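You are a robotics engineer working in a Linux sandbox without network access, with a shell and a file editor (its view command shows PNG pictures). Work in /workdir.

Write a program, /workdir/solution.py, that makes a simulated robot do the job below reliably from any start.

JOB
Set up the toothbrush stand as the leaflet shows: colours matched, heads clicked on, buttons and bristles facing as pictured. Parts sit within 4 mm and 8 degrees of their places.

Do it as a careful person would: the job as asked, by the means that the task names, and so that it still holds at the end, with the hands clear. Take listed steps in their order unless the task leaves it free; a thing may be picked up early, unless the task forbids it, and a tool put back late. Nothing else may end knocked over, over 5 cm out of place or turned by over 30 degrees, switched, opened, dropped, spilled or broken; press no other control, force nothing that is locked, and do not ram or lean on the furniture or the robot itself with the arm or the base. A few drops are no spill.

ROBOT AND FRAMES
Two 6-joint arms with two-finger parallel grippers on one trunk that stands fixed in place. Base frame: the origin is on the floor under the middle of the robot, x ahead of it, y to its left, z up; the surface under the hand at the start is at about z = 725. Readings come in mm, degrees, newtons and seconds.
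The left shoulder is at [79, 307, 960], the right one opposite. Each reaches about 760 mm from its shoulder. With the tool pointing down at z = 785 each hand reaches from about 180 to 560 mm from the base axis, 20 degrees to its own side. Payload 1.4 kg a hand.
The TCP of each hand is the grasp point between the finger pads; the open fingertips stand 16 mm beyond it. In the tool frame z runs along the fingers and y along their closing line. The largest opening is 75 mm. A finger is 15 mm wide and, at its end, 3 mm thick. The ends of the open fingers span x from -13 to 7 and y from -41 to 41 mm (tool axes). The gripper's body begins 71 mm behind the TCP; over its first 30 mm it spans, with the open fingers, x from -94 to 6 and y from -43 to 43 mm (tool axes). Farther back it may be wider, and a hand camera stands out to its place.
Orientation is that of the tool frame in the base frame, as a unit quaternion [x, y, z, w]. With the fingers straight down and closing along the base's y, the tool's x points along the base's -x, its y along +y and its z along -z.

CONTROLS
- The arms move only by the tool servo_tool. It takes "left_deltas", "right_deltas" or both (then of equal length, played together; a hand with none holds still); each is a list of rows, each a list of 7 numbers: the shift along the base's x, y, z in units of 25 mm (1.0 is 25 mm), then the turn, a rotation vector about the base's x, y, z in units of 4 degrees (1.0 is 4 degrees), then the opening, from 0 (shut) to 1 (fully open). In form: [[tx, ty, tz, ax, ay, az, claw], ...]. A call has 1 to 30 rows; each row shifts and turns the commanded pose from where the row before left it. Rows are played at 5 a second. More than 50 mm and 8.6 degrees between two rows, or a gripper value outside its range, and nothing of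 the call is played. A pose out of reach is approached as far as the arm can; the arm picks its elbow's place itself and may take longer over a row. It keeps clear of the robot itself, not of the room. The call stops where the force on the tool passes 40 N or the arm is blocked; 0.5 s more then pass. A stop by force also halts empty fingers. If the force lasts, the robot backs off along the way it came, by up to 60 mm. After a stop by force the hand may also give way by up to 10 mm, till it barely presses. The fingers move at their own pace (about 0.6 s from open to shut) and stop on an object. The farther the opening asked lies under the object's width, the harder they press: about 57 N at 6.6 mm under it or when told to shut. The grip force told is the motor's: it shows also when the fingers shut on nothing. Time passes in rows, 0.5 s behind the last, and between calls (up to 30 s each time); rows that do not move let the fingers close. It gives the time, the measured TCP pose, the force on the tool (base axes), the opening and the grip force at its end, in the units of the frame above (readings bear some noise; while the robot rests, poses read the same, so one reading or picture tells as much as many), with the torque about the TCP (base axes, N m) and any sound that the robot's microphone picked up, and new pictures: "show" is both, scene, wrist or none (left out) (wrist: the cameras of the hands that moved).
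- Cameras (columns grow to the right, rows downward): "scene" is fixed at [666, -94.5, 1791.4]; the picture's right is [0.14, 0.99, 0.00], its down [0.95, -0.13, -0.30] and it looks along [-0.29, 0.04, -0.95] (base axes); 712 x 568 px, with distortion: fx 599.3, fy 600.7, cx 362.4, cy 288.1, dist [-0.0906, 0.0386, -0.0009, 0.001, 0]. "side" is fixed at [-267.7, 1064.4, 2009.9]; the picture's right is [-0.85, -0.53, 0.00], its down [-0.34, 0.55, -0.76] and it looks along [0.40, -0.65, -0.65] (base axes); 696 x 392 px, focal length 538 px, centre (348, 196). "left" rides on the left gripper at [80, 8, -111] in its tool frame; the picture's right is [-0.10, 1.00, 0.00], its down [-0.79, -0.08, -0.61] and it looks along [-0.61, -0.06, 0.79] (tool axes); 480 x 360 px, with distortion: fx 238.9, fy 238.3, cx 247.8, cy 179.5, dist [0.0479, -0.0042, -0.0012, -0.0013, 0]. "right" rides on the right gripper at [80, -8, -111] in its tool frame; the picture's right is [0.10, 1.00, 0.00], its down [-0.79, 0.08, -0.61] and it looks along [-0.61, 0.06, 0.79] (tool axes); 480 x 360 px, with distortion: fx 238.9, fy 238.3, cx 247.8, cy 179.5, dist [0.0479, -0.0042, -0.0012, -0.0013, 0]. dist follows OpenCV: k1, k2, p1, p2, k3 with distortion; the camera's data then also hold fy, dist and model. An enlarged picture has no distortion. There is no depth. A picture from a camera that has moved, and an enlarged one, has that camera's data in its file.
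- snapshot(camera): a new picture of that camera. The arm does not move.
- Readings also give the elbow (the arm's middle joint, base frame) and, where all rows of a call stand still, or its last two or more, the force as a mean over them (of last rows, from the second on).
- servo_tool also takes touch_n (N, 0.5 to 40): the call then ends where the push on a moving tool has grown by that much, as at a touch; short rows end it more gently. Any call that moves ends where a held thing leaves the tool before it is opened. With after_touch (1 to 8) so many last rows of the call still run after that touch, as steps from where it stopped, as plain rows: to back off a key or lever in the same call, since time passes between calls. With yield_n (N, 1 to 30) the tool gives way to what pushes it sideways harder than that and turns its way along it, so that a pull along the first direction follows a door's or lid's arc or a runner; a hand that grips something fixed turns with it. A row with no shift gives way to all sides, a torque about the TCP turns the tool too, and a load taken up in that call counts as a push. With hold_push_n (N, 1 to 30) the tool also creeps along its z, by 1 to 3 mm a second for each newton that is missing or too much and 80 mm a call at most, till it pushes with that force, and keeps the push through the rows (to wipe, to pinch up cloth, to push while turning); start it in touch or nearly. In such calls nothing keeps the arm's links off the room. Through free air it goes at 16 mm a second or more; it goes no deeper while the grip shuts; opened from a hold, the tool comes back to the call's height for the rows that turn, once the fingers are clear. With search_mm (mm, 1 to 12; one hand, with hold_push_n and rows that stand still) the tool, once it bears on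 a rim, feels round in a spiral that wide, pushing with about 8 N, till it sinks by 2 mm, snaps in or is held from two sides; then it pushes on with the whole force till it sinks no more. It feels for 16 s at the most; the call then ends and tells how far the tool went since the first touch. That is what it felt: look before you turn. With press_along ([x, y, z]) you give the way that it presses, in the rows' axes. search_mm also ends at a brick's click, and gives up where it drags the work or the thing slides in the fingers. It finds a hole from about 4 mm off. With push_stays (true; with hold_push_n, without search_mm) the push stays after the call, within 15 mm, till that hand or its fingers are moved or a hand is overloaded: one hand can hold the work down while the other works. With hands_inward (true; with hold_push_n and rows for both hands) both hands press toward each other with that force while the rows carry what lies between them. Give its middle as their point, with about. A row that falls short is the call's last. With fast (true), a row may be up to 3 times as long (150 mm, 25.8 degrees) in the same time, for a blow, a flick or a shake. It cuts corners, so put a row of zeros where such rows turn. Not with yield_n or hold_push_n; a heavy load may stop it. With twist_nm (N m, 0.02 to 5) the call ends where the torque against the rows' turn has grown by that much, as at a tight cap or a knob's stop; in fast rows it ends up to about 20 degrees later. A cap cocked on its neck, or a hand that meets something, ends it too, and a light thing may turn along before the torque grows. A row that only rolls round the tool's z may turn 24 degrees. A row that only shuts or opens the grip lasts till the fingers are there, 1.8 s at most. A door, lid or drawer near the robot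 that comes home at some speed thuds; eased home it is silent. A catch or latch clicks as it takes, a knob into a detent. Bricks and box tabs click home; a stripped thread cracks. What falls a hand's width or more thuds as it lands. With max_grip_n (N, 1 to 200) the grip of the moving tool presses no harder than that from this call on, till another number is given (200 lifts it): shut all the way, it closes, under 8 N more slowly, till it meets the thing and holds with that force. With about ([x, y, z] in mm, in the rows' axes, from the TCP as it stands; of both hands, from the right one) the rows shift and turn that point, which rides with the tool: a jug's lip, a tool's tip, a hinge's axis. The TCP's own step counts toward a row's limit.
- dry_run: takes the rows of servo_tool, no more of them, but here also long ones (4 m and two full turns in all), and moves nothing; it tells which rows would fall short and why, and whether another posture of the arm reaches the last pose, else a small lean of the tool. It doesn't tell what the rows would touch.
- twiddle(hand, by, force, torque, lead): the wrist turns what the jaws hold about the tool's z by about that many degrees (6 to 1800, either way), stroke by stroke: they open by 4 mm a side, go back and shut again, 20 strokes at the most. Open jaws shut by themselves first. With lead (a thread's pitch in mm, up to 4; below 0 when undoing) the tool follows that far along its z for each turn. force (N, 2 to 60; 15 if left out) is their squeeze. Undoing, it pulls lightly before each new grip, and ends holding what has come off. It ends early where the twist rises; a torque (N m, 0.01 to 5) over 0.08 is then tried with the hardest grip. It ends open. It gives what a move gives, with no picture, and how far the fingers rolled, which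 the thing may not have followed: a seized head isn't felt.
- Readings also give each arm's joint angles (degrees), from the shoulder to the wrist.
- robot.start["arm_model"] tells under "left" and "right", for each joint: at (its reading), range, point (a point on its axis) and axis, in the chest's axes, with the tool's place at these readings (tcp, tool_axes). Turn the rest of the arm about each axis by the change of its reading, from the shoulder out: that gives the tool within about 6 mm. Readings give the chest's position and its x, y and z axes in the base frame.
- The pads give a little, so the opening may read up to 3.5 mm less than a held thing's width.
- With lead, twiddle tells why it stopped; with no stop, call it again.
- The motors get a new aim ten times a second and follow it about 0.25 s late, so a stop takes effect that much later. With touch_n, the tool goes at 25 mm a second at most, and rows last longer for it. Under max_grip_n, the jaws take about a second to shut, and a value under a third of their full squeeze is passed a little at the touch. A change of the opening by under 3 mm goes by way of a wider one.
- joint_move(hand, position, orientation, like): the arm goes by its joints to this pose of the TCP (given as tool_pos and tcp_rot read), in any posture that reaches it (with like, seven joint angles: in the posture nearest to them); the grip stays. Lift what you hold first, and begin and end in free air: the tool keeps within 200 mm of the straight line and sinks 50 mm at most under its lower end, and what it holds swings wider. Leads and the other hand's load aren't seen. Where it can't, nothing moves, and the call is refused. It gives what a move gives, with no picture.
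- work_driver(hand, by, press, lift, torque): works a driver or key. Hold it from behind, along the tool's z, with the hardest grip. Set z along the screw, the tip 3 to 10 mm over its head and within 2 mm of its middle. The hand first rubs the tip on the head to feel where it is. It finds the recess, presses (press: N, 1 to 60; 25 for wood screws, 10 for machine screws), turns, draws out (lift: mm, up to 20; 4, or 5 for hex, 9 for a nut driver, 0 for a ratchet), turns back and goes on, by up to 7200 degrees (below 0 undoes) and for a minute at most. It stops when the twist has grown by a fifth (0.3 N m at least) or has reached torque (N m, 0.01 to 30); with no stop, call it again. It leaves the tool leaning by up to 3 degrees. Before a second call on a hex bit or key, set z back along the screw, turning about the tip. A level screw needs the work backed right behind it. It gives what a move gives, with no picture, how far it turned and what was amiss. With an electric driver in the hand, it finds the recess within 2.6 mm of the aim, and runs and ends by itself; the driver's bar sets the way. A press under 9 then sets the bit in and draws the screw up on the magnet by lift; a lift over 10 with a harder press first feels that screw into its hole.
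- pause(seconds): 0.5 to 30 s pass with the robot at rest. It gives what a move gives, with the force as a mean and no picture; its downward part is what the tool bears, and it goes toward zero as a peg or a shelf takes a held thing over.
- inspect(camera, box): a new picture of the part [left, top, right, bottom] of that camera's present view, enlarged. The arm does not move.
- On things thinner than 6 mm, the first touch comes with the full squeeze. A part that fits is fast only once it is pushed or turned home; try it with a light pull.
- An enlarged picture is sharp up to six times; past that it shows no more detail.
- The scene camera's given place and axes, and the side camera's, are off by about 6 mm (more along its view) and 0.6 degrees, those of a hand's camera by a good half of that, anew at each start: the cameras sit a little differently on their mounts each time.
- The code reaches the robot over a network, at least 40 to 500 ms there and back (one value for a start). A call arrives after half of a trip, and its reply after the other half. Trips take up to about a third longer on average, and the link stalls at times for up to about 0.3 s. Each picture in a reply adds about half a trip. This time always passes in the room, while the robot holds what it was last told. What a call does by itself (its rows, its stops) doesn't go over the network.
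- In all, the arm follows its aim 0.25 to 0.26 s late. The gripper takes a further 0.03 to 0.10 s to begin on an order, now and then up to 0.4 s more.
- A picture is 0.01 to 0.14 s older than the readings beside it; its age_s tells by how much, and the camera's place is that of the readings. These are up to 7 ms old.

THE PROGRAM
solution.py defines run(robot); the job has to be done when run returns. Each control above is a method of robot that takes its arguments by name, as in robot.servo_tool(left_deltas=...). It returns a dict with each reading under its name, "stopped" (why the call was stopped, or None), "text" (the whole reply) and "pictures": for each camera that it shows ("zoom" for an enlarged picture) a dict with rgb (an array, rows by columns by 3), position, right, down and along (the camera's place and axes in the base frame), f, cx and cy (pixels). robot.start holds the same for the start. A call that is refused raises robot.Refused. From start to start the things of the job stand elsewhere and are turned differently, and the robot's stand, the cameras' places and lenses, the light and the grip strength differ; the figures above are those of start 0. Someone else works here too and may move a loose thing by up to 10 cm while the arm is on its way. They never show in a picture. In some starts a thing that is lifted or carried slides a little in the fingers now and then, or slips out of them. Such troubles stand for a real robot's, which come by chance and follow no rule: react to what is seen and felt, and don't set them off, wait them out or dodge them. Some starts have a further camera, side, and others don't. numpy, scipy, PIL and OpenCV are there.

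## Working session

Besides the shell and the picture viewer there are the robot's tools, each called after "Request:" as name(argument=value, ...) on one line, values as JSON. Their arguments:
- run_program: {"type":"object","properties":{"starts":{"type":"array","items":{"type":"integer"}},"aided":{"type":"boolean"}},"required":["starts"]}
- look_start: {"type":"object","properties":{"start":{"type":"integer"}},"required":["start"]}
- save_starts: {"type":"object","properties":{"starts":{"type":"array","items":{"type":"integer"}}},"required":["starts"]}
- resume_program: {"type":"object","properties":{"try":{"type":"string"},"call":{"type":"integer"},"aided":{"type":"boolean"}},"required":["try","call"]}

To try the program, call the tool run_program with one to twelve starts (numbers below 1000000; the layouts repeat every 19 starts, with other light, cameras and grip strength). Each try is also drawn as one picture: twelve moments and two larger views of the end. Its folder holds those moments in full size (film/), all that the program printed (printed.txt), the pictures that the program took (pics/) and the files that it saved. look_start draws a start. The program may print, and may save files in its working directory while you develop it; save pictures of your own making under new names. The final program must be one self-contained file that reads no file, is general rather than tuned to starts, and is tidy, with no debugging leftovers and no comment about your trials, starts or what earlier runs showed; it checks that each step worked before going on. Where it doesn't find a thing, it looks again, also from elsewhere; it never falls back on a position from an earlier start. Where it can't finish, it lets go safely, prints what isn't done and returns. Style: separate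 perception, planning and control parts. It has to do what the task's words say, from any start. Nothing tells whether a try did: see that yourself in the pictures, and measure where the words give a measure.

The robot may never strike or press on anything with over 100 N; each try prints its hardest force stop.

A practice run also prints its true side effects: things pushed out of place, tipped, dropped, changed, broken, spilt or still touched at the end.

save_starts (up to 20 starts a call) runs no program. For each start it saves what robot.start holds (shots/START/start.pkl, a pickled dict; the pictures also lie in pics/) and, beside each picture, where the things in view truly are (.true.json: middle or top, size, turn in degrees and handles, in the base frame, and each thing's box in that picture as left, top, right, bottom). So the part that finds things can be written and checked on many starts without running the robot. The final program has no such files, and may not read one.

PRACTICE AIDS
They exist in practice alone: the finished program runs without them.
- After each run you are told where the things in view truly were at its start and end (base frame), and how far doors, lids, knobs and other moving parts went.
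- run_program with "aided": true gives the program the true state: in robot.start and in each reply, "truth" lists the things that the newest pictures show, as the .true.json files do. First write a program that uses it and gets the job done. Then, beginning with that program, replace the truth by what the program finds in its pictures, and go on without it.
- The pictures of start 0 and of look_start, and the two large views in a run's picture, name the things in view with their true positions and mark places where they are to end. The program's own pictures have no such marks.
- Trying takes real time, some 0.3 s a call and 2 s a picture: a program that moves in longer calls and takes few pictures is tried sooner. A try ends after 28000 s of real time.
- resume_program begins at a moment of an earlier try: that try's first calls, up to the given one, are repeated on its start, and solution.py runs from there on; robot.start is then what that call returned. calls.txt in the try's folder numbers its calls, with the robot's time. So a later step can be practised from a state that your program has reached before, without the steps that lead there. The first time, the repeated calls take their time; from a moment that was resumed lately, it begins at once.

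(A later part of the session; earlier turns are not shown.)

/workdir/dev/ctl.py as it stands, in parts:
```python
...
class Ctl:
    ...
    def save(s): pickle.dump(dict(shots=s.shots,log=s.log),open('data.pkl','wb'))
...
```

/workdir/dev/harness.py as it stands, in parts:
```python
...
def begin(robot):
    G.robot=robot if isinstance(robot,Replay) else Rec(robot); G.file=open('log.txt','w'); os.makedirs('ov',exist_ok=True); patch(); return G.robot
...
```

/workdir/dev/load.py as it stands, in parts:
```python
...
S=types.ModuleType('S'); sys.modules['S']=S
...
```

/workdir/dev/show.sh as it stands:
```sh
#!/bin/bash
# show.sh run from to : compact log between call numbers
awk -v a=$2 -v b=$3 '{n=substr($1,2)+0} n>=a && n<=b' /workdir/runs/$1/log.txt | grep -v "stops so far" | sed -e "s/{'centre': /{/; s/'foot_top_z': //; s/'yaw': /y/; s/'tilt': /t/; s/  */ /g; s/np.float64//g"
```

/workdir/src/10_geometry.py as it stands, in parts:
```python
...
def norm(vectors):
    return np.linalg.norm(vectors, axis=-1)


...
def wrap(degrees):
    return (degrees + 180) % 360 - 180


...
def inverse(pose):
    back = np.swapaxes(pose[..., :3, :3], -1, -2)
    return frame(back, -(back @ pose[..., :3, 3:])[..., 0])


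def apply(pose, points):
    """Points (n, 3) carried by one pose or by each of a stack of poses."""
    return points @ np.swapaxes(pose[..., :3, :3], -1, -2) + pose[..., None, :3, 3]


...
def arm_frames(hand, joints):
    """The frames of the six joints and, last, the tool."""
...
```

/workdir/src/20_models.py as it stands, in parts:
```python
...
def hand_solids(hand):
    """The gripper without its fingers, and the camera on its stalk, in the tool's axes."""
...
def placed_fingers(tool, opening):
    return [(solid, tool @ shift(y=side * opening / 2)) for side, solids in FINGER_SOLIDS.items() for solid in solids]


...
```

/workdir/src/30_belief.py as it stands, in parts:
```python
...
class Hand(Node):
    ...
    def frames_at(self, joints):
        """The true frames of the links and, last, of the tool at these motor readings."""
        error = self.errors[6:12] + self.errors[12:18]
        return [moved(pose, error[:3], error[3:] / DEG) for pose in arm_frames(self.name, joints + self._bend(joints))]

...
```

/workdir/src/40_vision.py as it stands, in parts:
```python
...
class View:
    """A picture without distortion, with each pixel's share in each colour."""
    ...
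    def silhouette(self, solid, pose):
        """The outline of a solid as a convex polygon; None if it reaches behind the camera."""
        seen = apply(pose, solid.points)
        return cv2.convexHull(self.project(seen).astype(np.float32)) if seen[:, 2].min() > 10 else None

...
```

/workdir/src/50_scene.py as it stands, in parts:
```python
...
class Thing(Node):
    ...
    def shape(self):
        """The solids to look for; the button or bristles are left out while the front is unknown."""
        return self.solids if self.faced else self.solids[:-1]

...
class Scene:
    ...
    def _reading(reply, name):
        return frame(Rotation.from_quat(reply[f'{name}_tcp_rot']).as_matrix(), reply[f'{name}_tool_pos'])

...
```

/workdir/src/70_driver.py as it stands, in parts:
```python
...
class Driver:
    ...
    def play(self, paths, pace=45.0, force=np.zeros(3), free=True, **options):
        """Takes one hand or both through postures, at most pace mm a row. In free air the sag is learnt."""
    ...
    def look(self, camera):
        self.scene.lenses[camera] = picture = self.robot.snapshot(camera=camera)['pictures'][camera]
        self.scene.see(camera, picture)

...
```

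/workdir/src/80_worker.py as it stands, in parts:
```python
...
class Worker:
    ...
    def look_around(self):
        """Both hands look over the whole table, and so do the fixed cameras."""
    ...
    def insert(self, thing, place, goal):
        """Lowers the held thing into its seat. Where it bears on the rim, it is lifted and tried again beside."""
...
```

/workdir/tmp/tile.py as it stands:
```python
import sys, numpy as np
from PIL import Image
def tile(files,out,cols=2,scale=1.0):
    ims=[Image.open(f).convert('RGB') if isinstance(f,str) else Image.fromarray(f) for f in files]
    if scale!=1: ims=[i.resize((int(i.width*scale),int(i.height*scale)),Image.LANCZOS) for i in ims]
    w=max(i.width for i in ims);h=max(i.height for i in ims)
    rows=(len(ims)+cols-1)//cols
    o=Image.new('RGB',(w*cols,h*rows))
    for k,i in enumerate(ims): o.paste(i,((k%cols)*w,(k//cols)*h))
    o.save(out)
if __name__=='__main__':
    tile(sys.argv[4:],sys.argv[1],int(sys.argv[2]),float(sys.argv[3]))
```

View /workdir/tmp/a.png

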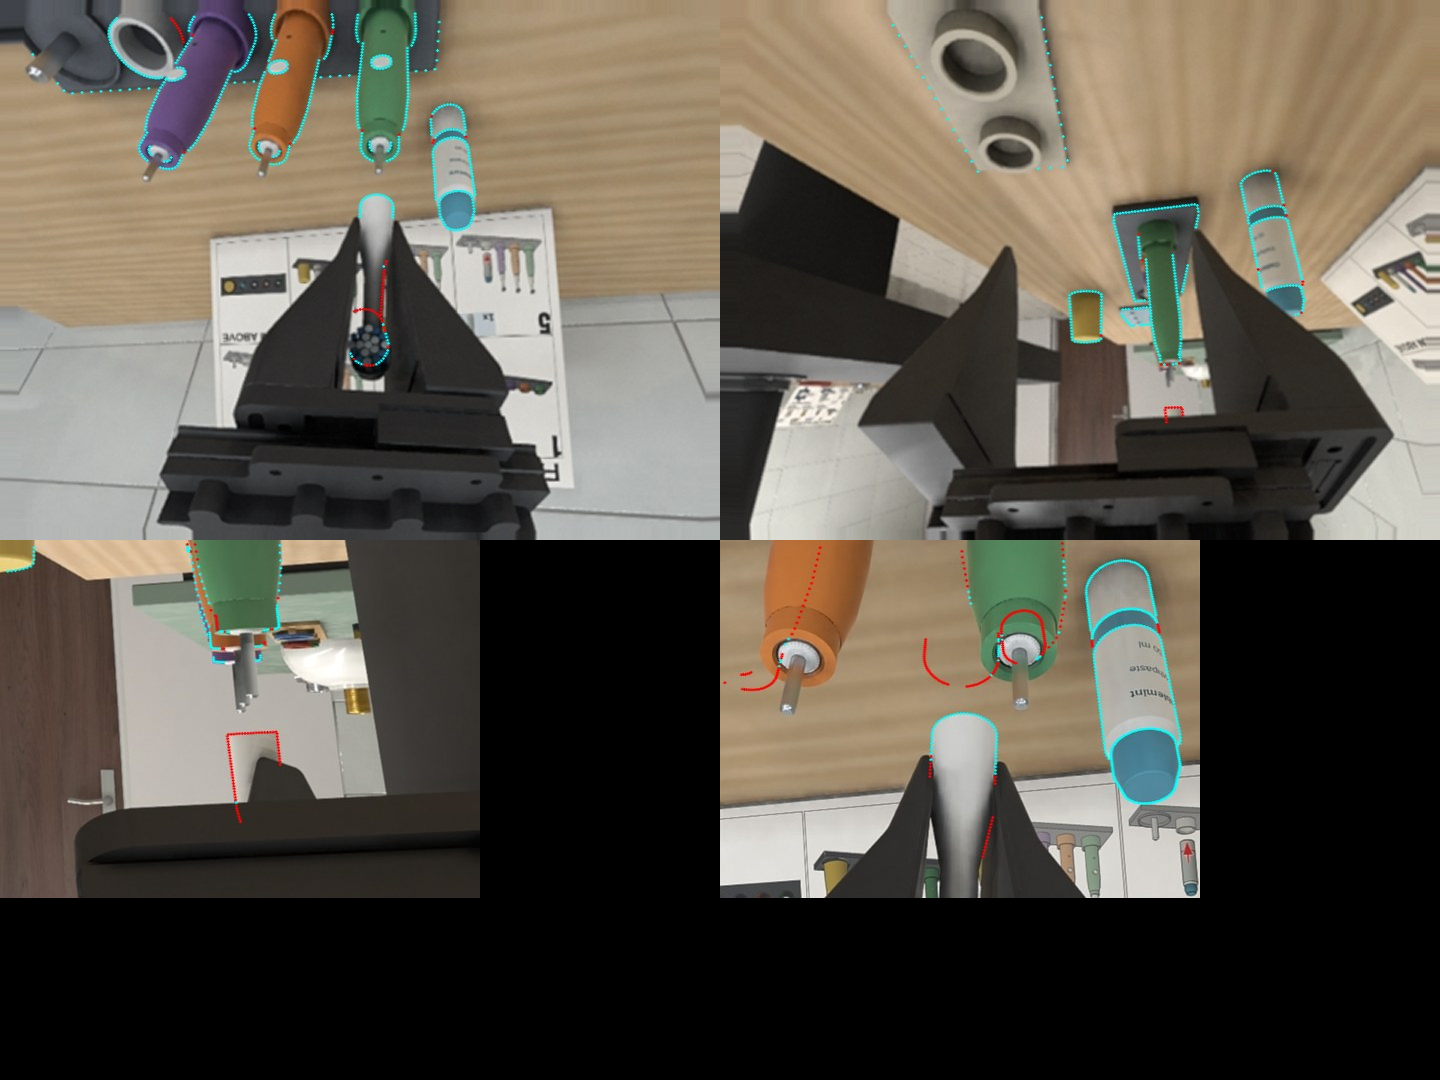

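```bash
cd /workdir; cat dev/lag.py | head -30; cat > dev/inhand.py <<'E'
"true pose of a part in the read tool frame, call by call"
from load import *
def calls(folder):
    f=open('/workdir/runs/'+folder+'/calls.pkl','rb')
    while True:
        try: yield pickle.load(f)
        except EOFError: return
if __name__=='__main__':
    folder,hand,key,a,b=sys.argv[1:6]
    for n,(name,k,r) in enumerate(calls(folder)):
        if not int(a)<=n<=int(b): continue
        if hand+'_tool_pos' in r: T=Scene._reading(r,hand); w=r[hand+'_width']
        tr=r.get('truth') or []
        tr=tr['things'] if isinstance(tr,dict) else tr
        c=[t for t in tr if key in t['name']]
        s=''
        if c:
            t=min(c,key=lambda t:norm(np.array(t['centre'])-T[:3,3]))
            hd=np.arctan2(T[1,1],T[0,1])/DEG-90
            s=f"{t['centre']} yaw {t['yaw']} tilt {t['tilt']} rel {apply(inverse(T),np.array([t['centre']]))[0].round(1)} relyaw {wrap(t['yaw']-hd):.1f}"
        print(n,name,k.get('camera',''),T[:3,3].round(),w,s)
E
cd dev; python3 inhand.py 013_start30 left handle 94 116
```

```text
from load import *
def calls(folder):
    f=open(folder+'/calls.pkl','rb')
    while True:
        try: yield pickle.load(f)
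        except EOFError: return
def series(folder,h):
    out=[]
    for i,(n,k,r) in enumerate(calls(folder)):
        if n=='start':
            aim=Scene._reading(r,h); mount=inverse(aim)@picture_pose(r['pictures'][h])
        elif n=='servo_tool' and h+'_deltas' in k:
            path=[aim]
            for row in k[h+'_deltas']: aim=moved(aim,np.array(row[:3])*25,np.array(row[3:6])*4); path.append(aim)
            P=Scene._reading(r,h)
            if r['stopped']: aim=P
            out.append(dict(i=i,aim=aim,path=np.array(path),P=P,F=r[h+'_force'],w=r[h+'_width'],j=r[h+'_joint angles'],stop=r['stopped']))
        elif n in('inspect','snapshot') and k['camera']==h and out:
            out[-1]['P']=picture_pose(list(r['pictures'].values())[0])@inverse(mount)
    return out
if __name__=='__main__':
    h=sys.argv[2]; o=series(sys.argv[1],h); prev=None
    for e in o:
        qa,q=arm_joints(h,e['aim'])[0],arm_joints(h,e['P'])[0]
        if prev is not None and int(sys.argv[3])<=e['i']<=int(sys.argv[4]): print(e['i'],'daim',np.round(qa-prev[0],2),'dq',np.round(q-prev[1],2),'lag',np.round(qa-q,2))
        prev=qa,q
94 servo_tool  [373. 290. 840.] 41.3 [374.0, 291.0, 805.0] yaw -79.0 tilt 0 rel [ 8.   1.9 34.1] relyaw -10.3
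95 inspect left [373. 290. 840.] 41.3 [374.0, 291.0, 805.0] yaw -79.0 tilt 0 rel [ 8.   1.9 34.1] relyaw -10.3
96 servo_tool  [373. 290. 839.] 23.2 [373.0, 291.0, 805.0] yaw -79.0 tilt 0 rel [ 8.2  0.7 33.3] relyaw -10.3
97 servo_tool  [370. 290. 864.] 23.2 [371.0, 291.0, 829.0] yaw -79.0 tilt 0 rel [ 8.2  1.2 34. ] relyaw -10.3
98 inspect left [370. 290. 864.] 23.2 [371.0, 291.0, 829.0] yaw -79.0 tilt 0 rel [ 8.2  1.2 34. ] relyaw -10.3
99 servo_tool  [462. 132. 902.] 22.2 [459.0, 136.0, 867.0] yaw -22.0 tilt 4 rel [ 7.3  4.5 34.4] relyaw -20.3
100 servo_tool  [468. 115. 901.] 22.2 [466.0, 118.0, 865.0] yaw -16.0 tilt 3 rel [ 6.5  4.  35. ] relyaw -19.9
101 snapshot left [468. 115. 901.] 22.2 [466.0, 118.0, 865.0] yaw -16.0 tilt 3 rel [ 6.5  4.  35. ] relyaw -19.9
102 servo_tool  [482.  57. 892.] 22.2 [481.0, 58.0, 855.0] yaw 4.0 tilt 1 rel [ 6.4  2.8 36.2] relyaw -19.8
103 snapshot left [482.  57. 892.] 22.2 [481.0, 58.0, 855.0] yaw 4.0 tilt 1 rel [ 6.4  2.8 36.2] relyaw -19.8
104 servo_tool  [482.  57. 876.] 22.2 [480.0, 58.0, 839.0] yaw 4.0 tilt 1 rel [ 7.3  3.2 36.6] relyaw -20.2
105 inspect left [482.  57. 876.] 22.2 [480.0, 58.0, 839.0] yaw 4.0 tilt 1 rel [ 7.3  3.2 36.6] relyaw -20.2
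106 servo_tool  [485.  58. 878.] 22.2 [483.0, 59.0, 841.0] yaw 4.0 tilt 0 rel [ 6.8  2.9 36.2] relyaw -20.3
107 inspect left [485.  58. 878.] 22.2 [483.0, 59.0, 841.0] yaw 4.0 tilt 0 rel [ 6.8  2.9 36.2] relyaw -20.3
108 servo_tool  [484.  58. 857.] 22.2 [482.0, 59.0, 820.0] yaw 4.0 tilt 1 rel [ 6.9  3.  36.1] relyaw -20.3
109 servo_tool  [484.  57. 848.] 22.2 [482.0, 59.0, 811.0] yaw 4.0 tilt 0 rel [ 6.5  3.5 36. ] relyaw -20.2
110 servo_tool  [484.  57. 847.] 22.2 [482.0, 59.0, 811.0] yaw 4.0 tilt 0 rel [ 6.6  3.5 35.4] relyaw -19.8
111 servo_tool  [484.  57. 848.] 22.2 [482.0, 59.0, 811.0] yaw 4.0 tilt 1 rel [ 6.5  3.8 36.3] relyaw -19.8
112 servo_tool  [484.  57. 849.] 41.4 [482.0, 60.0, 811.0] yaw 4.0 tilt 0 rel [ 6.5  5.3 37.7] relyaw -19.8
113 servo_tool  [480.  53. 896.] 41.4 [482.0, 60.0, 811.0] yaw 4.0 tilt 0 rel [ 7.3  8.5 85. ] relyaw -19.8
114 snapshot left [480.  53. 896.] 41.4 [482.0, 60.0, 811.0] yaw 4.0 tilt 0 rel [ 7.3  8.5 85. ] relyaw -19.8
115 inspect left [480.  53. 896.] 41.4 [482.0, 60.0, 811.0] yaw 4.0 tilt 0 rel [ 7.3  8.5 85. ] relyaw -19.8
116 snapshot scene [480.  53. 896.] 41.4 [482.0, 60.0, 811.0] yaw 4.0 tilt 0 rel [ 7.3  8.5 85. ] relyaw -19.8
```

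```bash
cd /workdir; python3 - <<'E'
import json,glob
for s in range(19):
    f=glob.glob(f'shots/{s}/pics/*scene*.true.json')
    T=json.load(open(f[0])); T=T['things'] if isinstance(T,dict) else T
    g=lambda k:[t['yaw'] for t in T if t['name']==k]
    print(s,'rack',g('brush head rack'),g('brush head'),'holder',g('handle holder'),g('toothbrush handle'),'stand',g('toothbrush stand'))
print(T[0]); print([t for t in T if 'beaker' in t['name']])
E
```

```text
0 rack [-90.0] [-90.0, -90.0, -90.0] holder [-100.0] [-100.0, -100.0, -100.0] stand [-78.0]
1 rack [-90.0] [-90.0, -90.0, -90.0] holder [-127.0] [-127.0, -127.0, -127.0] stand [-109.0]
2 rack [-62.0] [-62.0, -62.0, -62.0] holder [-113.0] [-113.0, -113.0, -113.0] stand [-171.0]
3 rack [-66.0] [-66.0, -66.0, -66.0] holder [-76.0] [-76.0, -76.0, -76.0] stand [-28.0]
4 rack [-60.0] [-60.0, -60.0, -60.0] holder [-65.0] [-65.0, -65.0, -65.0] stand [-144.0]
5 rack [-108.0] [-108.0, -108.0, -108.0] holder [-85.0] [-85.0, -85.0, -85.0] stand [82.0]
6 rack [-103.0] [-103.0, -103.0, -103.0] holder [-125.0] [-125.0, -125.0, -125.0] stand [-88.0]
7 rack [-75.0] [-75.0, -75.0, -75.0] holder [-64.0] [-64.0, -64.0, -64.0] stand [-13.0]
8 rack [-97.0] [-97.0, -97.0, -97.0] holder [-116.0] [-116.0, -116.0, -116.0] stand [18.0]
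9 rack [-108.0] [-108.0, -108.0, -108.0] holder [-61.0] [-61.0, -61.0, -61.0] stand [-101.0]
10 rack [-92.0] [-92.0, -92.0, -92.0] holder [-108.0] [-108.0, -108.0, -108.0] stand [-22.0]
11 rack [-81.0] [-81.0, -81.0, -81.0] holder [-79.0] [-79.0, -79.0, -79.0] stand [7.0]
12 rack [-96.0] [-96.0, -96.0, -96.0] holder [-84.0] [-84.0, -84.0, -84.0] stand [-95.0]
13 rack [-94.0] [-94.0, -94.0, -94.0] holder [-106.0] [-106.0, -106.0, -106.0] stand [122.0]
14 rack [-74.0] [-74.0, -74.0, -74.0] holder [-95.0] [-95.0, -95.0, -95.0] stand [15.0]
15 rack [-103.0] [-103.0, -103.0, -103.0] holder [-86.0] [-86.0, -86.0, -86.0] stand [-76.0]
16 rack [-99.0] [-99.0, -99.0, -99.0] holder [-130.0] [-130.0, -130.0, -130.0] stand [-178.0]
17 rack [-93.0] [-93.0, -93.0, -93.0] holder [-105.0] [-105.0, -105.0, -105.0] stand [-98.0]
18 rack [-101.0] [-101.0, -101.0, -101.0] holder [-88.0] [-88.0, -88.0, -88.0] stand [5.0]
{'name': 'toothbrush stand', 'centre': [491.0, 9.0, 755.0], 'size': [305.0, 80.0, 60.0], 'yaw': 5.0, 'tilt': 0, 'foot_top_z': [725.0, 785.0], 'box': [339, 302, 498, 385]}
[{'name': 'rinsing beaker', 'centre': [305.0, -238.0, 763.0], 'size': [56.0, 56.0, 76.0], 'yaw': -60.0, 'tilt': 0, 'foot_top_z': [725.0, 801.0], 'box': [247, 370, 283, 417]}]
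```

```bash
cd /workdir/dev; cat > track.py <<'E'
"changes of the true state of things near a point: track.py run key x y [radius]"
from inhand import *
folder,key=sys.argv[1:3]; p=np.array(list(map(float,sys.argv[3:5]))); rad=float(sys.argv[5]) if len(sys.argv)>5 else 25
last={}
for n,(name,k,r) in enumerate(calls(folder)):
    tr=r.get('truth') or []
    tr=tr['things'] if isinstance(tr,dict) else tr
    for t in tr:
        if any(x in t['name'] for x in key.split(',')) and norm(np.array(t['centre'][:2])-p)<rad:
            v=(t['centre'],t['yaw'],t['tilt'])
            if last.get(t['name'])!=v: print(n,name,[h for h in HANDS if h+'_deltas' in k],t['name'],v); last[t['name']]=v
E
../dev/show.sh 013_start38 0 2000 | grep -E "PUT|PLAN|TROUB" | cut -c1-200
```

```text
[13 21s] PLAN green handle 0.0 left hd-50 t20 at[367. 159. 841.] 1s
[39 93s] PUT green handle rel [-0.3 -1.6 -0.1] rot [-0.5 0.6 -0.9] sd [0.4 0.5 0.8] {[352.0, 38.0, 811.0], y-78.0, t0, [737.0, 885.0]}
[40 93s] PLAN orange handle 0.2 left hd-50 t10 at[391. 288. 840.] 1s
[67 162s] PUT orange handle rel [-0.2 -0.5 0.4] rot [ 0.1 -0.1 0.3] sd [0.4 0.4 0.9] {[364.0, -15.0, 811.0], y-77.0, t0, [737.0, 885.0]}
[68 162s] PLAN purple handle 0.1 left hd-51 t10 at[381. 224. 840.] 1s
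[99 226s] PUT purple handle rel [-0.2 0.2 0.7] rot [ 0.1 -0.2 -0.3] sd [0.4 0.4 0.9] {[376.0, -68.0, 811.0], y-77.0, t0, [737.0, 885.0]}
[100 226s] PLAN green ring 1.3 right hd-21 t20 at[ 317. -406. 743.] 1s
[106 244s] TROUBLE in move : stopped in row 7 (right hand): the force on the tool passed its limit at 40 N (the readings are from after the stop); the commanded pose is now the measured one
[109 247s] PLAN green ring 1.3 right hd-21 t20 at[ 317. -405. 743.] 0s
[142 315s] PUT green ring rel [-1.3 0.3 0.8] rot [-0.3 -0. -1.1] sd [0.9 0.4 0.9] {[353.0, 38.0, 863.0], y-117.0, t0, [859.0, 867.0]}
[143 315s] PLAN orange ring 1.3 right hd-3 t20 at[ 299. -307. 743.] 1s
[179 390s] PUT orange ring rel [-1.1 -0.7 0.8] rot [-0.3 0. -0.3] sd [1. 0.2 1. ] {[364.0, -15.0, 863.0], y173.0, t0, [859.0, 867.0]}
[180 390s] PLAN purple ring 1.3 right hd-10 t20 at[ 582. -391. 743.] 0s
[187 408s] TROUBLE in grasp : the purple ring is not where it was
[188 408s] PLAN purple ring 1.6 right hd-10 t30 at[ 628. -424. 743.] 0s
[235 489s] PUT purple ring rel [ 0.1 -0.1 0. ] rot [-0.4 -0.4 -3.4] sd [1.2 0.2 0.8] {[376.0, -68.0, 863.0], y-74.0, t0, [859.0, 867.0]}
[236 489s] PLAN first head 0.8 right hd-1 t20 at[ 434. -311. 758.] 0s
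[271 568s] TROUBLE in insert : the green handle is not where it was
[300 614s] PUT first head rel [ 0.1 0.2 -0.6] rot [-0.1 0.2 -2.8] sd [0.2 0.9 0.9] {[350.0, 38.0, 903.0], y-82.0, t0, [867.0, 938.0]}
[301 614s] PLAN second head 0.7 right hd-7 t19 at[ 434. -361. 758.] 0s
[339 698s] PUT second head rel [ 0.2 -0.5 0.1] rot [ 0.1 -0.3 4.4] sd [0.2 0.9 1. ] {[361.0, -16.0, 903.0], y-71.0, t0, [867.0, 938.0]}
[340 698s] PLAN third head 0.6 right hd5 t10 at[ 434. -411. 757.] 0s
[378 779s] PUT third head rel [-0.1 0.5 -0.3] rot [-0.7 -0. -4.4] sd [0.2 0.9 1.2] {[374.0, -69.0, 903.0], y-82.0, t0, [867.0, 938.0]}
[379 779s] PLAN dispenser 0.9 right hd39 t50 at[514. 188. 802.] 2s
[407 854s] PUT dispenser rel [-0.9 -0.9 1.3] rot [-0.7 0.7 -1.1] sd [0.3 0.4 0.3] {[387.0, -123.0, 795.0], y-65.0, t0, [737.0, 853.0]}
[408 854s] PLAN beaker 0.3 right hd49 t30 at[503. 27. 799.] 3s
[520 1070s] TROUBLE in insert : the beaker does not go into its seat
[535 1093s] PUT beaker rel [-3.1 -6. 2.2] rot [ 0.7 -1. -3.1] sd [0.3 0.3 0.5] {[400.0, -185.0, 775.0], y-126.0, t0, [737.0, 813.0]}
[536 1093s] PLAN beaker 0.3 right hd-32 t10 at[ 393. -178. 813.] 3s
[627 1259s] TROUBLE in insert : the beaker does not go into its seat
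[708 1397s] TROUBLE in insert : the beaker does not go into its seat
[723 1417s] PUT beaker rel [-0.4 -1.3 4. ] rot [-1.5 -1.4 1.5] sd [0.2 0.3 0.6] {[402.0, -185.0, 775.0], y-128.0, t0, [737.0, 813.0]}
```

```bash
cd /workdir/dev; python3 track.py 013_start38 head,handle 362 -16 20 | awk '$1>300'; python3 inhand.py 013_start38 right head 306 339 | cut -c1-150
```

```text
315 servo_tool ['right'] brush head ([360.0, -21.0, 942.0], -71.0, 1)
319 servo_tool ['right'] brush head ([362.0, -18.0, 929.0], -72.0, 1)
321 inspect [] brush head ([362.0, -18.0, 929.0], -72.0, 0)
322 servo_tool ['right'] brush head ([361.0, -17.0, 926.0], -71.0, 0)
325 servo_tool ['right'] brush head ([361.0, -16.0, 925.0], -71.0, 0)
328 servo_tool ['right'] brush head ([362.0, -16.0, 927.0], -71.0, 1)
331 servo_tool ['right'] toothbrush handle ([365.0, -14.0, 811.0], -77.0, 1)
331 servo_tool ['right'] brush head ([363.0, -14.0, 915.0], -71.0, 1)
332 servo_tool ['right'] toothbrush handle ([365.0, -15.0, 811.0], -77.0, 0)
332 servo_tool ['right'] brush head ([362.0, -16.0, 910.0], -71.0, 1)
333 servo_tool ['right'] toothbrush handle ([365.0, -14.0, 811.0], -77.0, 1)
333 servo_tool ['right'] brush head ([363.0, -15.0, 909.0], -71.0, 1)
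334 servo_tool ['right'] toothbrush handle ([364.0, -15.0, 811.0], -77.0, 0)
334 servo_tool ['right'] brush head ([361.0, -15.0, 903.0], -71.0, 1)
336 servo_tool ['right'] brush head ([361.0, -16.0, 903.0], -71.0, 0)
341 servo_tool ['right'] toothbrush handle ([365.0, -16.0, 811.0], -80.0, 0)
341 servo_tool ['right'] brush head ([363.0, -17.0, 903.0], -61.0, 0)
434 servo_tool ['right'] toothbrush handle ([365.0, -15.0, 811.0], -80.0, 0)
587 servo_tool ['right'] toothbrush handle ([366.0, -15.0, 811.0], -80.0, 0)
697 servo_tool ['right'] toothbrush handle ([366.0, -15.0, 811.0], -79.0, 0)
704 servo_tool ['right'] brush head ([363.0, -16.0, 903.0], -61.0, 0)Traceback (most recent call last):
  File "/workdir/dev/inhand.py", line 18, in <module>
    t=min(c,key=lambda t:norm(np.array(t['centre'])-T[:3,3]))
  File "/workdir/dev/inhand.py", line 18, in <lambda>
    t=min(c,key=lambda t:norm(np.array(t['centre'])-T[:3,3]))
                                                    ^
NameError: name 'T' is not defined. Did you mean: 't'?
```

```bash
cd /workdir/dev; cat > exp2.py <<'E'
from harness import *
def run(robot):
    robot=begin(robot); w=S.Worker(robot); w.look_around(); sc=w.scene; d=w.driver
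    def shot(tag):
        for cam in ('scene','side','left'):
            if cam not in sc.cameras: continue
            d.look(cam); h=sc.hands['right']
            pts=apply(h.pose,np.array(list(itertools.product((-120,120),(-70,70),(-300,30)))))
            lens=sc.lenses[cam]; seen=apply(inverse(sc.cameras[cam].pose),pts)
            if cam=='left': pic=lens
            else:
                px=(lens['cx'],lens['cy'])+lens['f']*seen[:,:2]/seen[:,2:]; size=np.array(lens['rgb'].shape[1::-1])
                half=size*min((np.ptp(px,axis=0)/size).max()/2,.5); mid=((px.min(0)+px.max(0))/2).clip(half,size-half)
                pic=robot.inspect(camera=cam,box=[int(v) for v in (*(mid-half),*(mid+half))])['pictures']['zoom']
            pickle.dump((pic,sc.cameras[cam].pose,h.frames_at(h.joints),h.opening),open(f'{tag}_{cam}.pkl','wb'))
    d.claw['right']=40
    for tag,q in dict(a=(25,15,5,-20,0,0),b=(25,15,5,-20,0,90),c=(25,15,5,-20,0,-90),d=(25,10,-10,70,0,0),e=(25,10,-10,20,60,90)).items():
        d.play({'right':[np.array(q,float)]},40); d.play({'right':[np.array(q,float)]},40); shot(tag)
E
cat > /workdir/solution.py <<'E'
import sys; sys.path.insert(0,'/workdir/dev')
from exp2 import run
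E
python3 - <<'E'
from load import *
for q in dict(a=(25,15,5,-20,0,0),b=(25,15,5,-20,0,90),c=(25,15,5,-20,0,-90),d=(25,10,-10,70,0,0),e=(25,10,-10,20,60,90)).values():
    print(arm_frames('right',np.array(q,float))[-1][:3].round(1).tolist())
E
```

```text
[[0.0, -0.4, 0.9, 585.1], [0.0, 0.9, 0.4, -55.1], [-1.0, 0.0, 0.0, 1143.6]]
[[-0.4, 0.0, 0.9, 566.5], [0.9, 0.0, 0.4, -15.3], [-0.0, 1.0, -0.0, 1187.6]]
[[0.4, -0.0, 0.9, 603.7], [-0.9, 0.0, 0.4, -95.0], [-0.0, -1.0, -0.0, 1187.6]]
[[-0.9, -0.4, 0.3, 378.7], [-0.4, 0.9, 0.1, -151.4], [-0.3, 0.0, -0.9, 1039.1]]
[[-0.9, 0.3, 0.1, 372.9], [0.1, 0.1, 1.0, 29.1], [0.3, 0.9, -0.2, 1239.3]]
```

Request:
run_program(starts=[0])

```text
start 0: the program ran to its end; ended at 72 s after 47 calls; force stops 0; side effects: none; picture: runs/014_start0/film.png
truly, at the start (base frame, mm): toothbrush stand middle [377.0, -76.0, 755.0], turned -78.0 degrees; toothbrush handle middle [374.0, 147.0, 805.0], turned -100.0 degrees; marker ring middle [328.0, -414.0, 729.0], turned -177.0 degrees; toothbrush handle middle [396.0, 275.0, 805.0], turned -100.0 degrees; marker ring middle [310.0, -317.0, 729.0], turned 138.0 degrees; toothbrush handle middle [385.0, 211.0, 805.0], turned -100.0 degrees; marker ring middle [590.0, -397.0, 729.0], turned -113.0 degrees; toothpaste dispenser middle [517.0, 175.0, 783.0], turned -85.0 degrees; rinsing beaker middle [508.0, 14.0, 763.0], turned -155.0 degrees; brush head middle [440.0, -320.0, 768.0], turned -90.0 degrees; brush head middle [440.0, -370.0, 768.0], turned -90.0 degrees; brush head middle [440.0, -420.0, 768.0], turned -90.0 degrees; handle holder middle [385.0, 211.0, 735.0], turned -100.0 degrees; brush head rack middle [415.0, -370.0, 736.0], turned -90.0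 degrees
truly, at the end (base frame, mm): toothbrush stand middle [377.0, -76.0, 755.0], turned -78.0 degrees; toothbrush handle middle [374.0, 147.0, 805.0], turned -100.0 degrees; marker ring middle [328.0, -414.0, 729.0], turned -177.0 degrees; toothbrush handle middle [396.0, 275.0, 805.0], turned -100.0 degrees; marker ring middle [310.0, -317.0, 729.0], turned 138.0 degrees; toothbrush handle middle [385.0, 211.0, 805.0], turned -100.0 degrees; marker ring middle [590.0, -397.0, 729.0], turned -113.0 degrees; toothpaste dispenser middle [517.0, 175.0, 783.0], turned -85.0 degrees; rinsing beaker middle [508.0, 14.0, 763.0], turned -155.0 degrees; brush head middle [440.0, -320.0, 768.0], turned -90.0 degrees; brush head middle [440.0, -370.0, 768.0], turned -90.0 degrees; brush head middle [440.0, -420.0, 768.0], turned -90.0 degrees; handle holder middle [385.0, 211.0, 735.0], turned -100.0 degrees
```

```bash
cd /workdir/dev; cat > armov.py <<'E'
from load import *
def draw(tag,k=2):
    pic,cam,frames,op=pickle.load(open(f'/workdir/runs/014_start0/{tag}.pkl','rb'))
    v=View(pic,None,np.zeros(3)); im=cv2.resize((255*(v.rgb/255)**.6).astype('u1'),None,fx=k,fy=k,interpolation=cv2.INTER_CUBIC)
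    pl=[(s,frames[l]) for l,s in S.ARM_SOLIDS]+[(s,frames[-1]) for s in hand_solids('right')]+placed_fingers(frames[-1],op)
    for i,(s,p) in enumerate(pl):
        poly=v.silhouette(s,inverse(cam)@p)
        if poly is not None: cv2.polylines(im,[((poly+.5)*k).astype(np.int32)],True,[(255,0,0),(0,200,0),(0,80,255),(255,0,255)][i%4],1,cv2.LINE_AA)
    Image.fromarray(im).save(f'/workdir/tmp/{tag}.png'); return f'/workdir/tmp/{tag}.png'
import subprocess
subprocess.run(['python3','/workdir/tmp/tile.py','/workdir/tmp/a.png','2','1']+[draw(t,1.2) for t in sys.argv[1:]])
E
python3 armov.py a_scene b_scene c_scene e_scene
```

```text
(no output)
```

View /workdir/tmp/a.png

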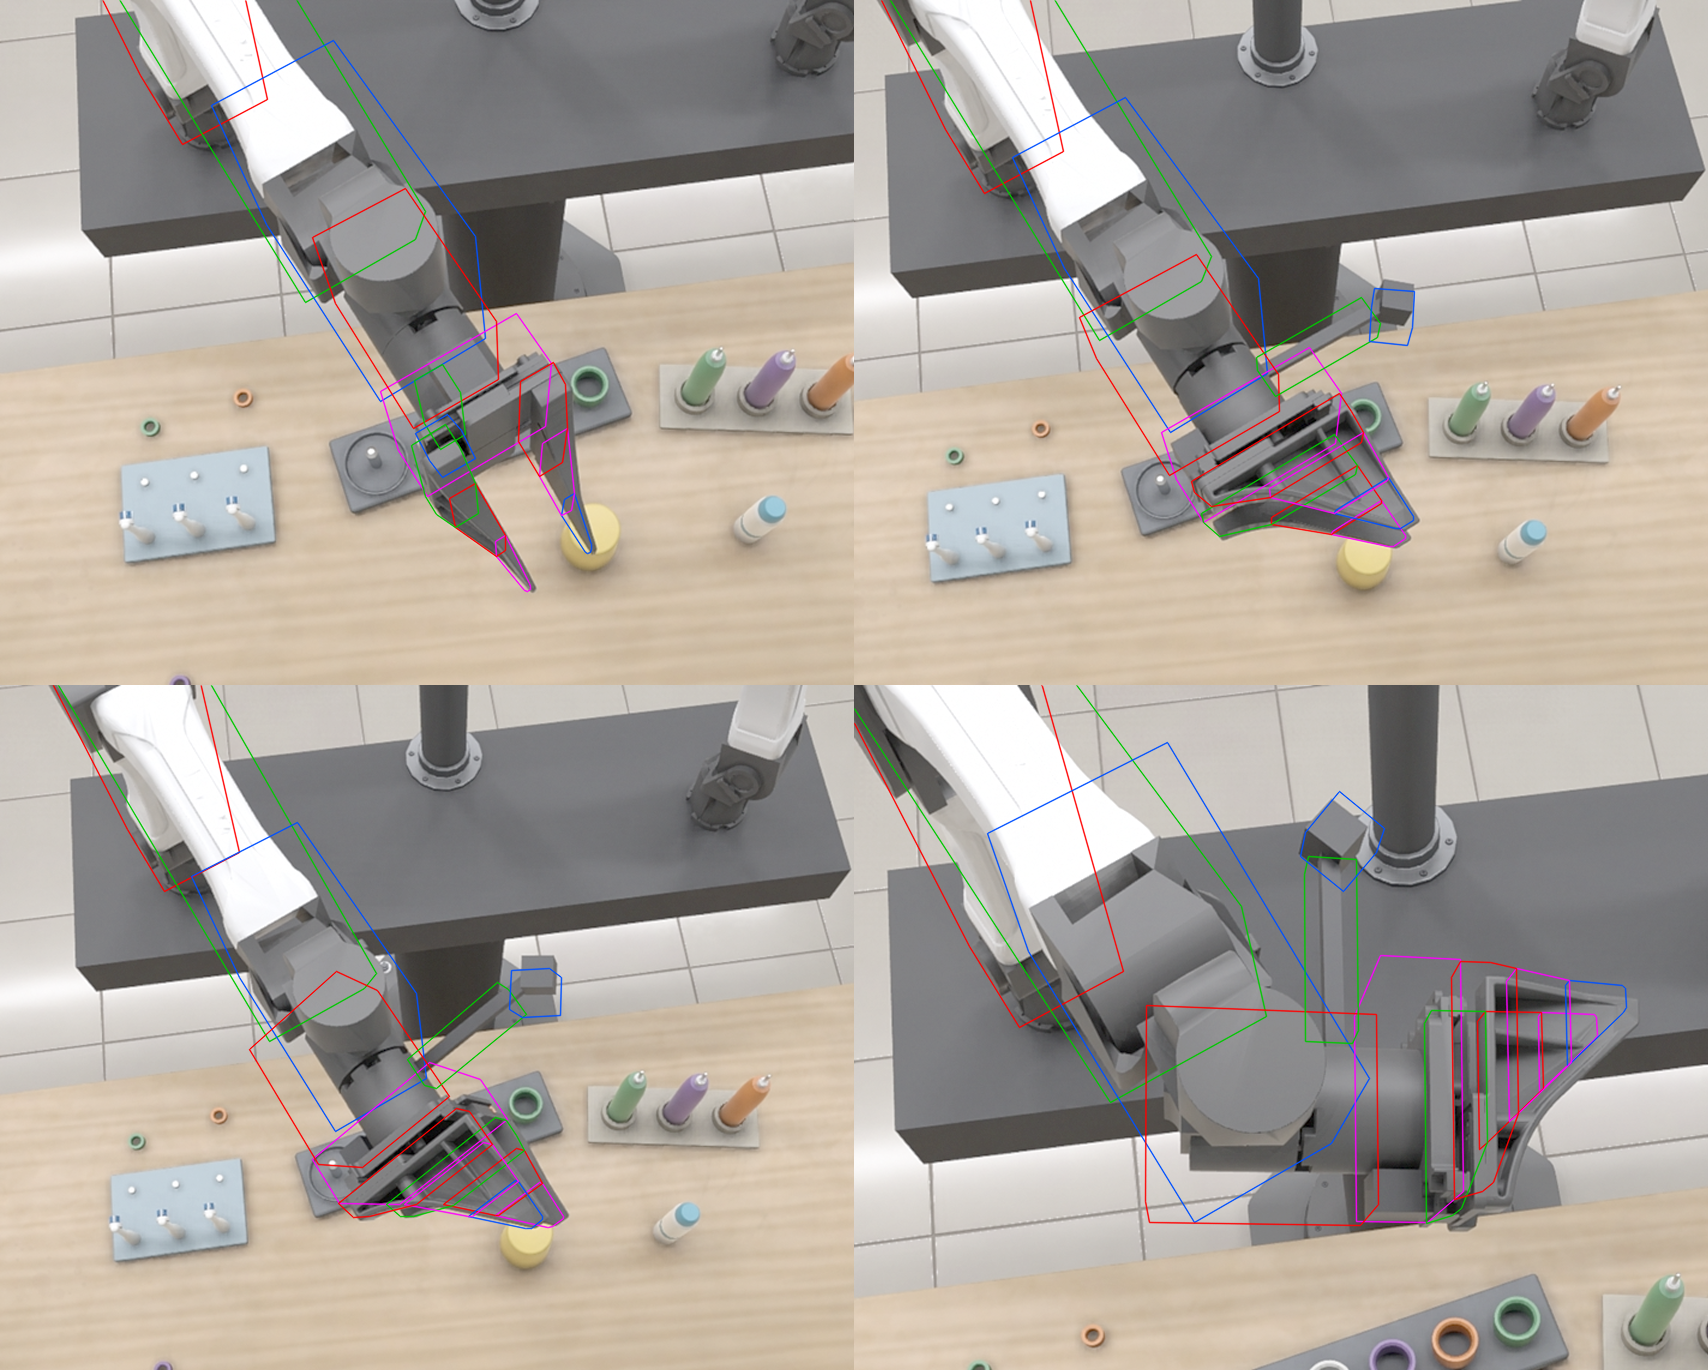

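```bash
cd /workdir/dev; ./show.sh 013_start38 101 112 | cut -c1-220; python3 inhand.py 013_start38 right ring 102 118; python3 - <<'E'
from inhand import *
for n,(name,k,r) in enumerate(calls('013_start38')):
    if n in (106,341): print(n,np.array(k['right_deltas'])[:10].round(2)*[25,25,25,4,4,4,75]); print(r['text'][:420])
E
```

```text
[102 236s] see right rack:109/1.00/1 fihead:76/0.79/1w sehead:71/0.75/7 thhead:60/0.77/1w grring:38/0.97/2 puring:17/1.00/3 - orring:10/1.00/1 -
[104 240s] see right rack:98/1.00/1 fihead:77/0.75/0w orring:54/0.96/2 grring:39/1.00/1 thhead:16/0.75/1w - sehead:19/0.79/2w -
[105 240s] see right z grring:117/0.79/1w
[105 240s] aligned [-0.1 1. -0. ] [0. 0.3 0.1] 
[106 244s] TROUBLE in move : stopped in row 7 (right hand): the force on the tool passed its limit at 40 N (the readings are from after the stop); the commanded pose is now the measured one
[108 247s] Trying again: stopped in row 7 (right hand): the force on the tool passed its limit at 40 N (the readings are from after the stop); the commanded pose is now the measured one.
[109 247s] see scene stan:173/0.94/3 rack:117/0.99/1 disp:67/0.96/0 beak:59/0.98/0 puhand:48/0.96/1 hold:45/0.98/1 thhead:43/0.91/0 sehead:41/0.85/0 fihead:37/0.84/0 orhand:8/1.00/0 - grring:18/0.89/0 - puring:18/0.83/0 
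[109 247s] PLAN green ring 1.3 right hd-21 t20 at[ 317. -405. 743.] 0s
[110 247s] see right rack:98/1.00/1 fihead:77/0.70/0w orring:54/0.96/1 grring:38/1.00/1 thhead:27/0.70/0 sehead:10/0.80/0 -
[112 252s] see right rack:98/1.00/0 fihead:76/0.75/0w orring:53/0.98/0 grring:38/0.97/0 thhead:27/0.74/0w sehead:11/0.91/0 -
106 [[ 2.25 -0.75 -7.    0.    0.08 -0.   32.25]
 [ 2.25 -0.75 -7.    0.    0.08 -0.   32.25]
 [ 2.25 -0.75 -7.    0.    0.08 -0.   32.25]
 [ 2.25 -1.   -7.   -0.    0.   -0.   32.25]
 [ 2.25 -1.   -7.   -0.    0.   -0.   32.25]
 [ 2.25 -1.   -7.   -0.    0.   -0.   32.25]
 [ 0.    0.    0.    0.    0.    0.   32.25]]
clock: 244.0
left_tool_pos: [372.7, -64.4, 894.4]
left_tcp_rot: [0.23, 0.968, -0.028, 0.096]
left_force: [0.3, 0.2, 0.5]
left_moment: [0.01, -0.01, 0.0]
left_width: 40.5
left_gripper_force: 0.1
left_joint angles: [48.7, 50.1, 0.0, 51.6, 67.4, 93.7, 21.6]
left_elbow: [206.0, 133.5, 1127.9]
right_tool_pos: [327.4, -408.2, 738.7]
right_tcp_rot: [0.185, 0.973, -0.018, 0.139]
right_force: [0.0, -1.5, 0.4]
right_moment: [0
341 [[-0.5  -0.    0.75  0.08  0.08  0.12 27.75]
 [-1.5  -0.25  4.75 -0.   -0.   -0.08 27.75]
 [-1.5  -0.5   4.75 -0.04 -0.   -0.   27.75]
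 [-1.75 -0.5   4.75 -0.   -0.   -0.   27.75]
 [-1.75 -0.5   4.75 -0.   -0.   -0.   27.75]
 [-1.75 -0.5   4.75 -0.   -0.   -0.   27.75]
 [ 5.   -4.75 -5.75 -0.44  0.6  -0.   27.75]
 [ 4.25 -4.5  -3.25 -0.2   0.32 -0.12 27.75]
 [ 4.   -5.   -2.25 -0.2   0.28 -0.12 27.75]
 [ 4.   -4.75 -2.   -0.16  0.24 -0.12 27.75]]
clock: 714.2
left_tool_pos: [264.0, 149.7, 871.2]
left_tcp_rot: [0.403, 0.817, -0.179, 0.372]
left_force: [0.5, -0.4, 0.4]
left_moment: [-0.03, -0.01, 0.02]
left_width: 74.3
left_gripper_force: 0.1
left_joint angles: [27.4, -29.5, 0.0, 162.9, 0.5, 71.8, -17.3]
left_elbow: [-35.8, 351.9, 1189.6]
right_tool_pos: [453.3, -330.7, 853.1]
right_tcp_rot: [-0.045, 0.997, 0.01, 0.061]
right_force: [-1.6, 0.0, -0.3]
right_momeTraceback (most recent call last):
  File "/workdir/dev/inhand.py", line 18, in <module>
    t=min(c,key=lambda t:norm(np.array(t['centre'])-T[:3,3]))
  File "/workdir/dev/inhand.py", line 18, in <lambda>
    t=min(c,key=lambda t:norm(np.array(t['centre'])-T[:3,3]))
                                                    ^
NameError: name 'T' is not defined. Did you mean: 't'?
```

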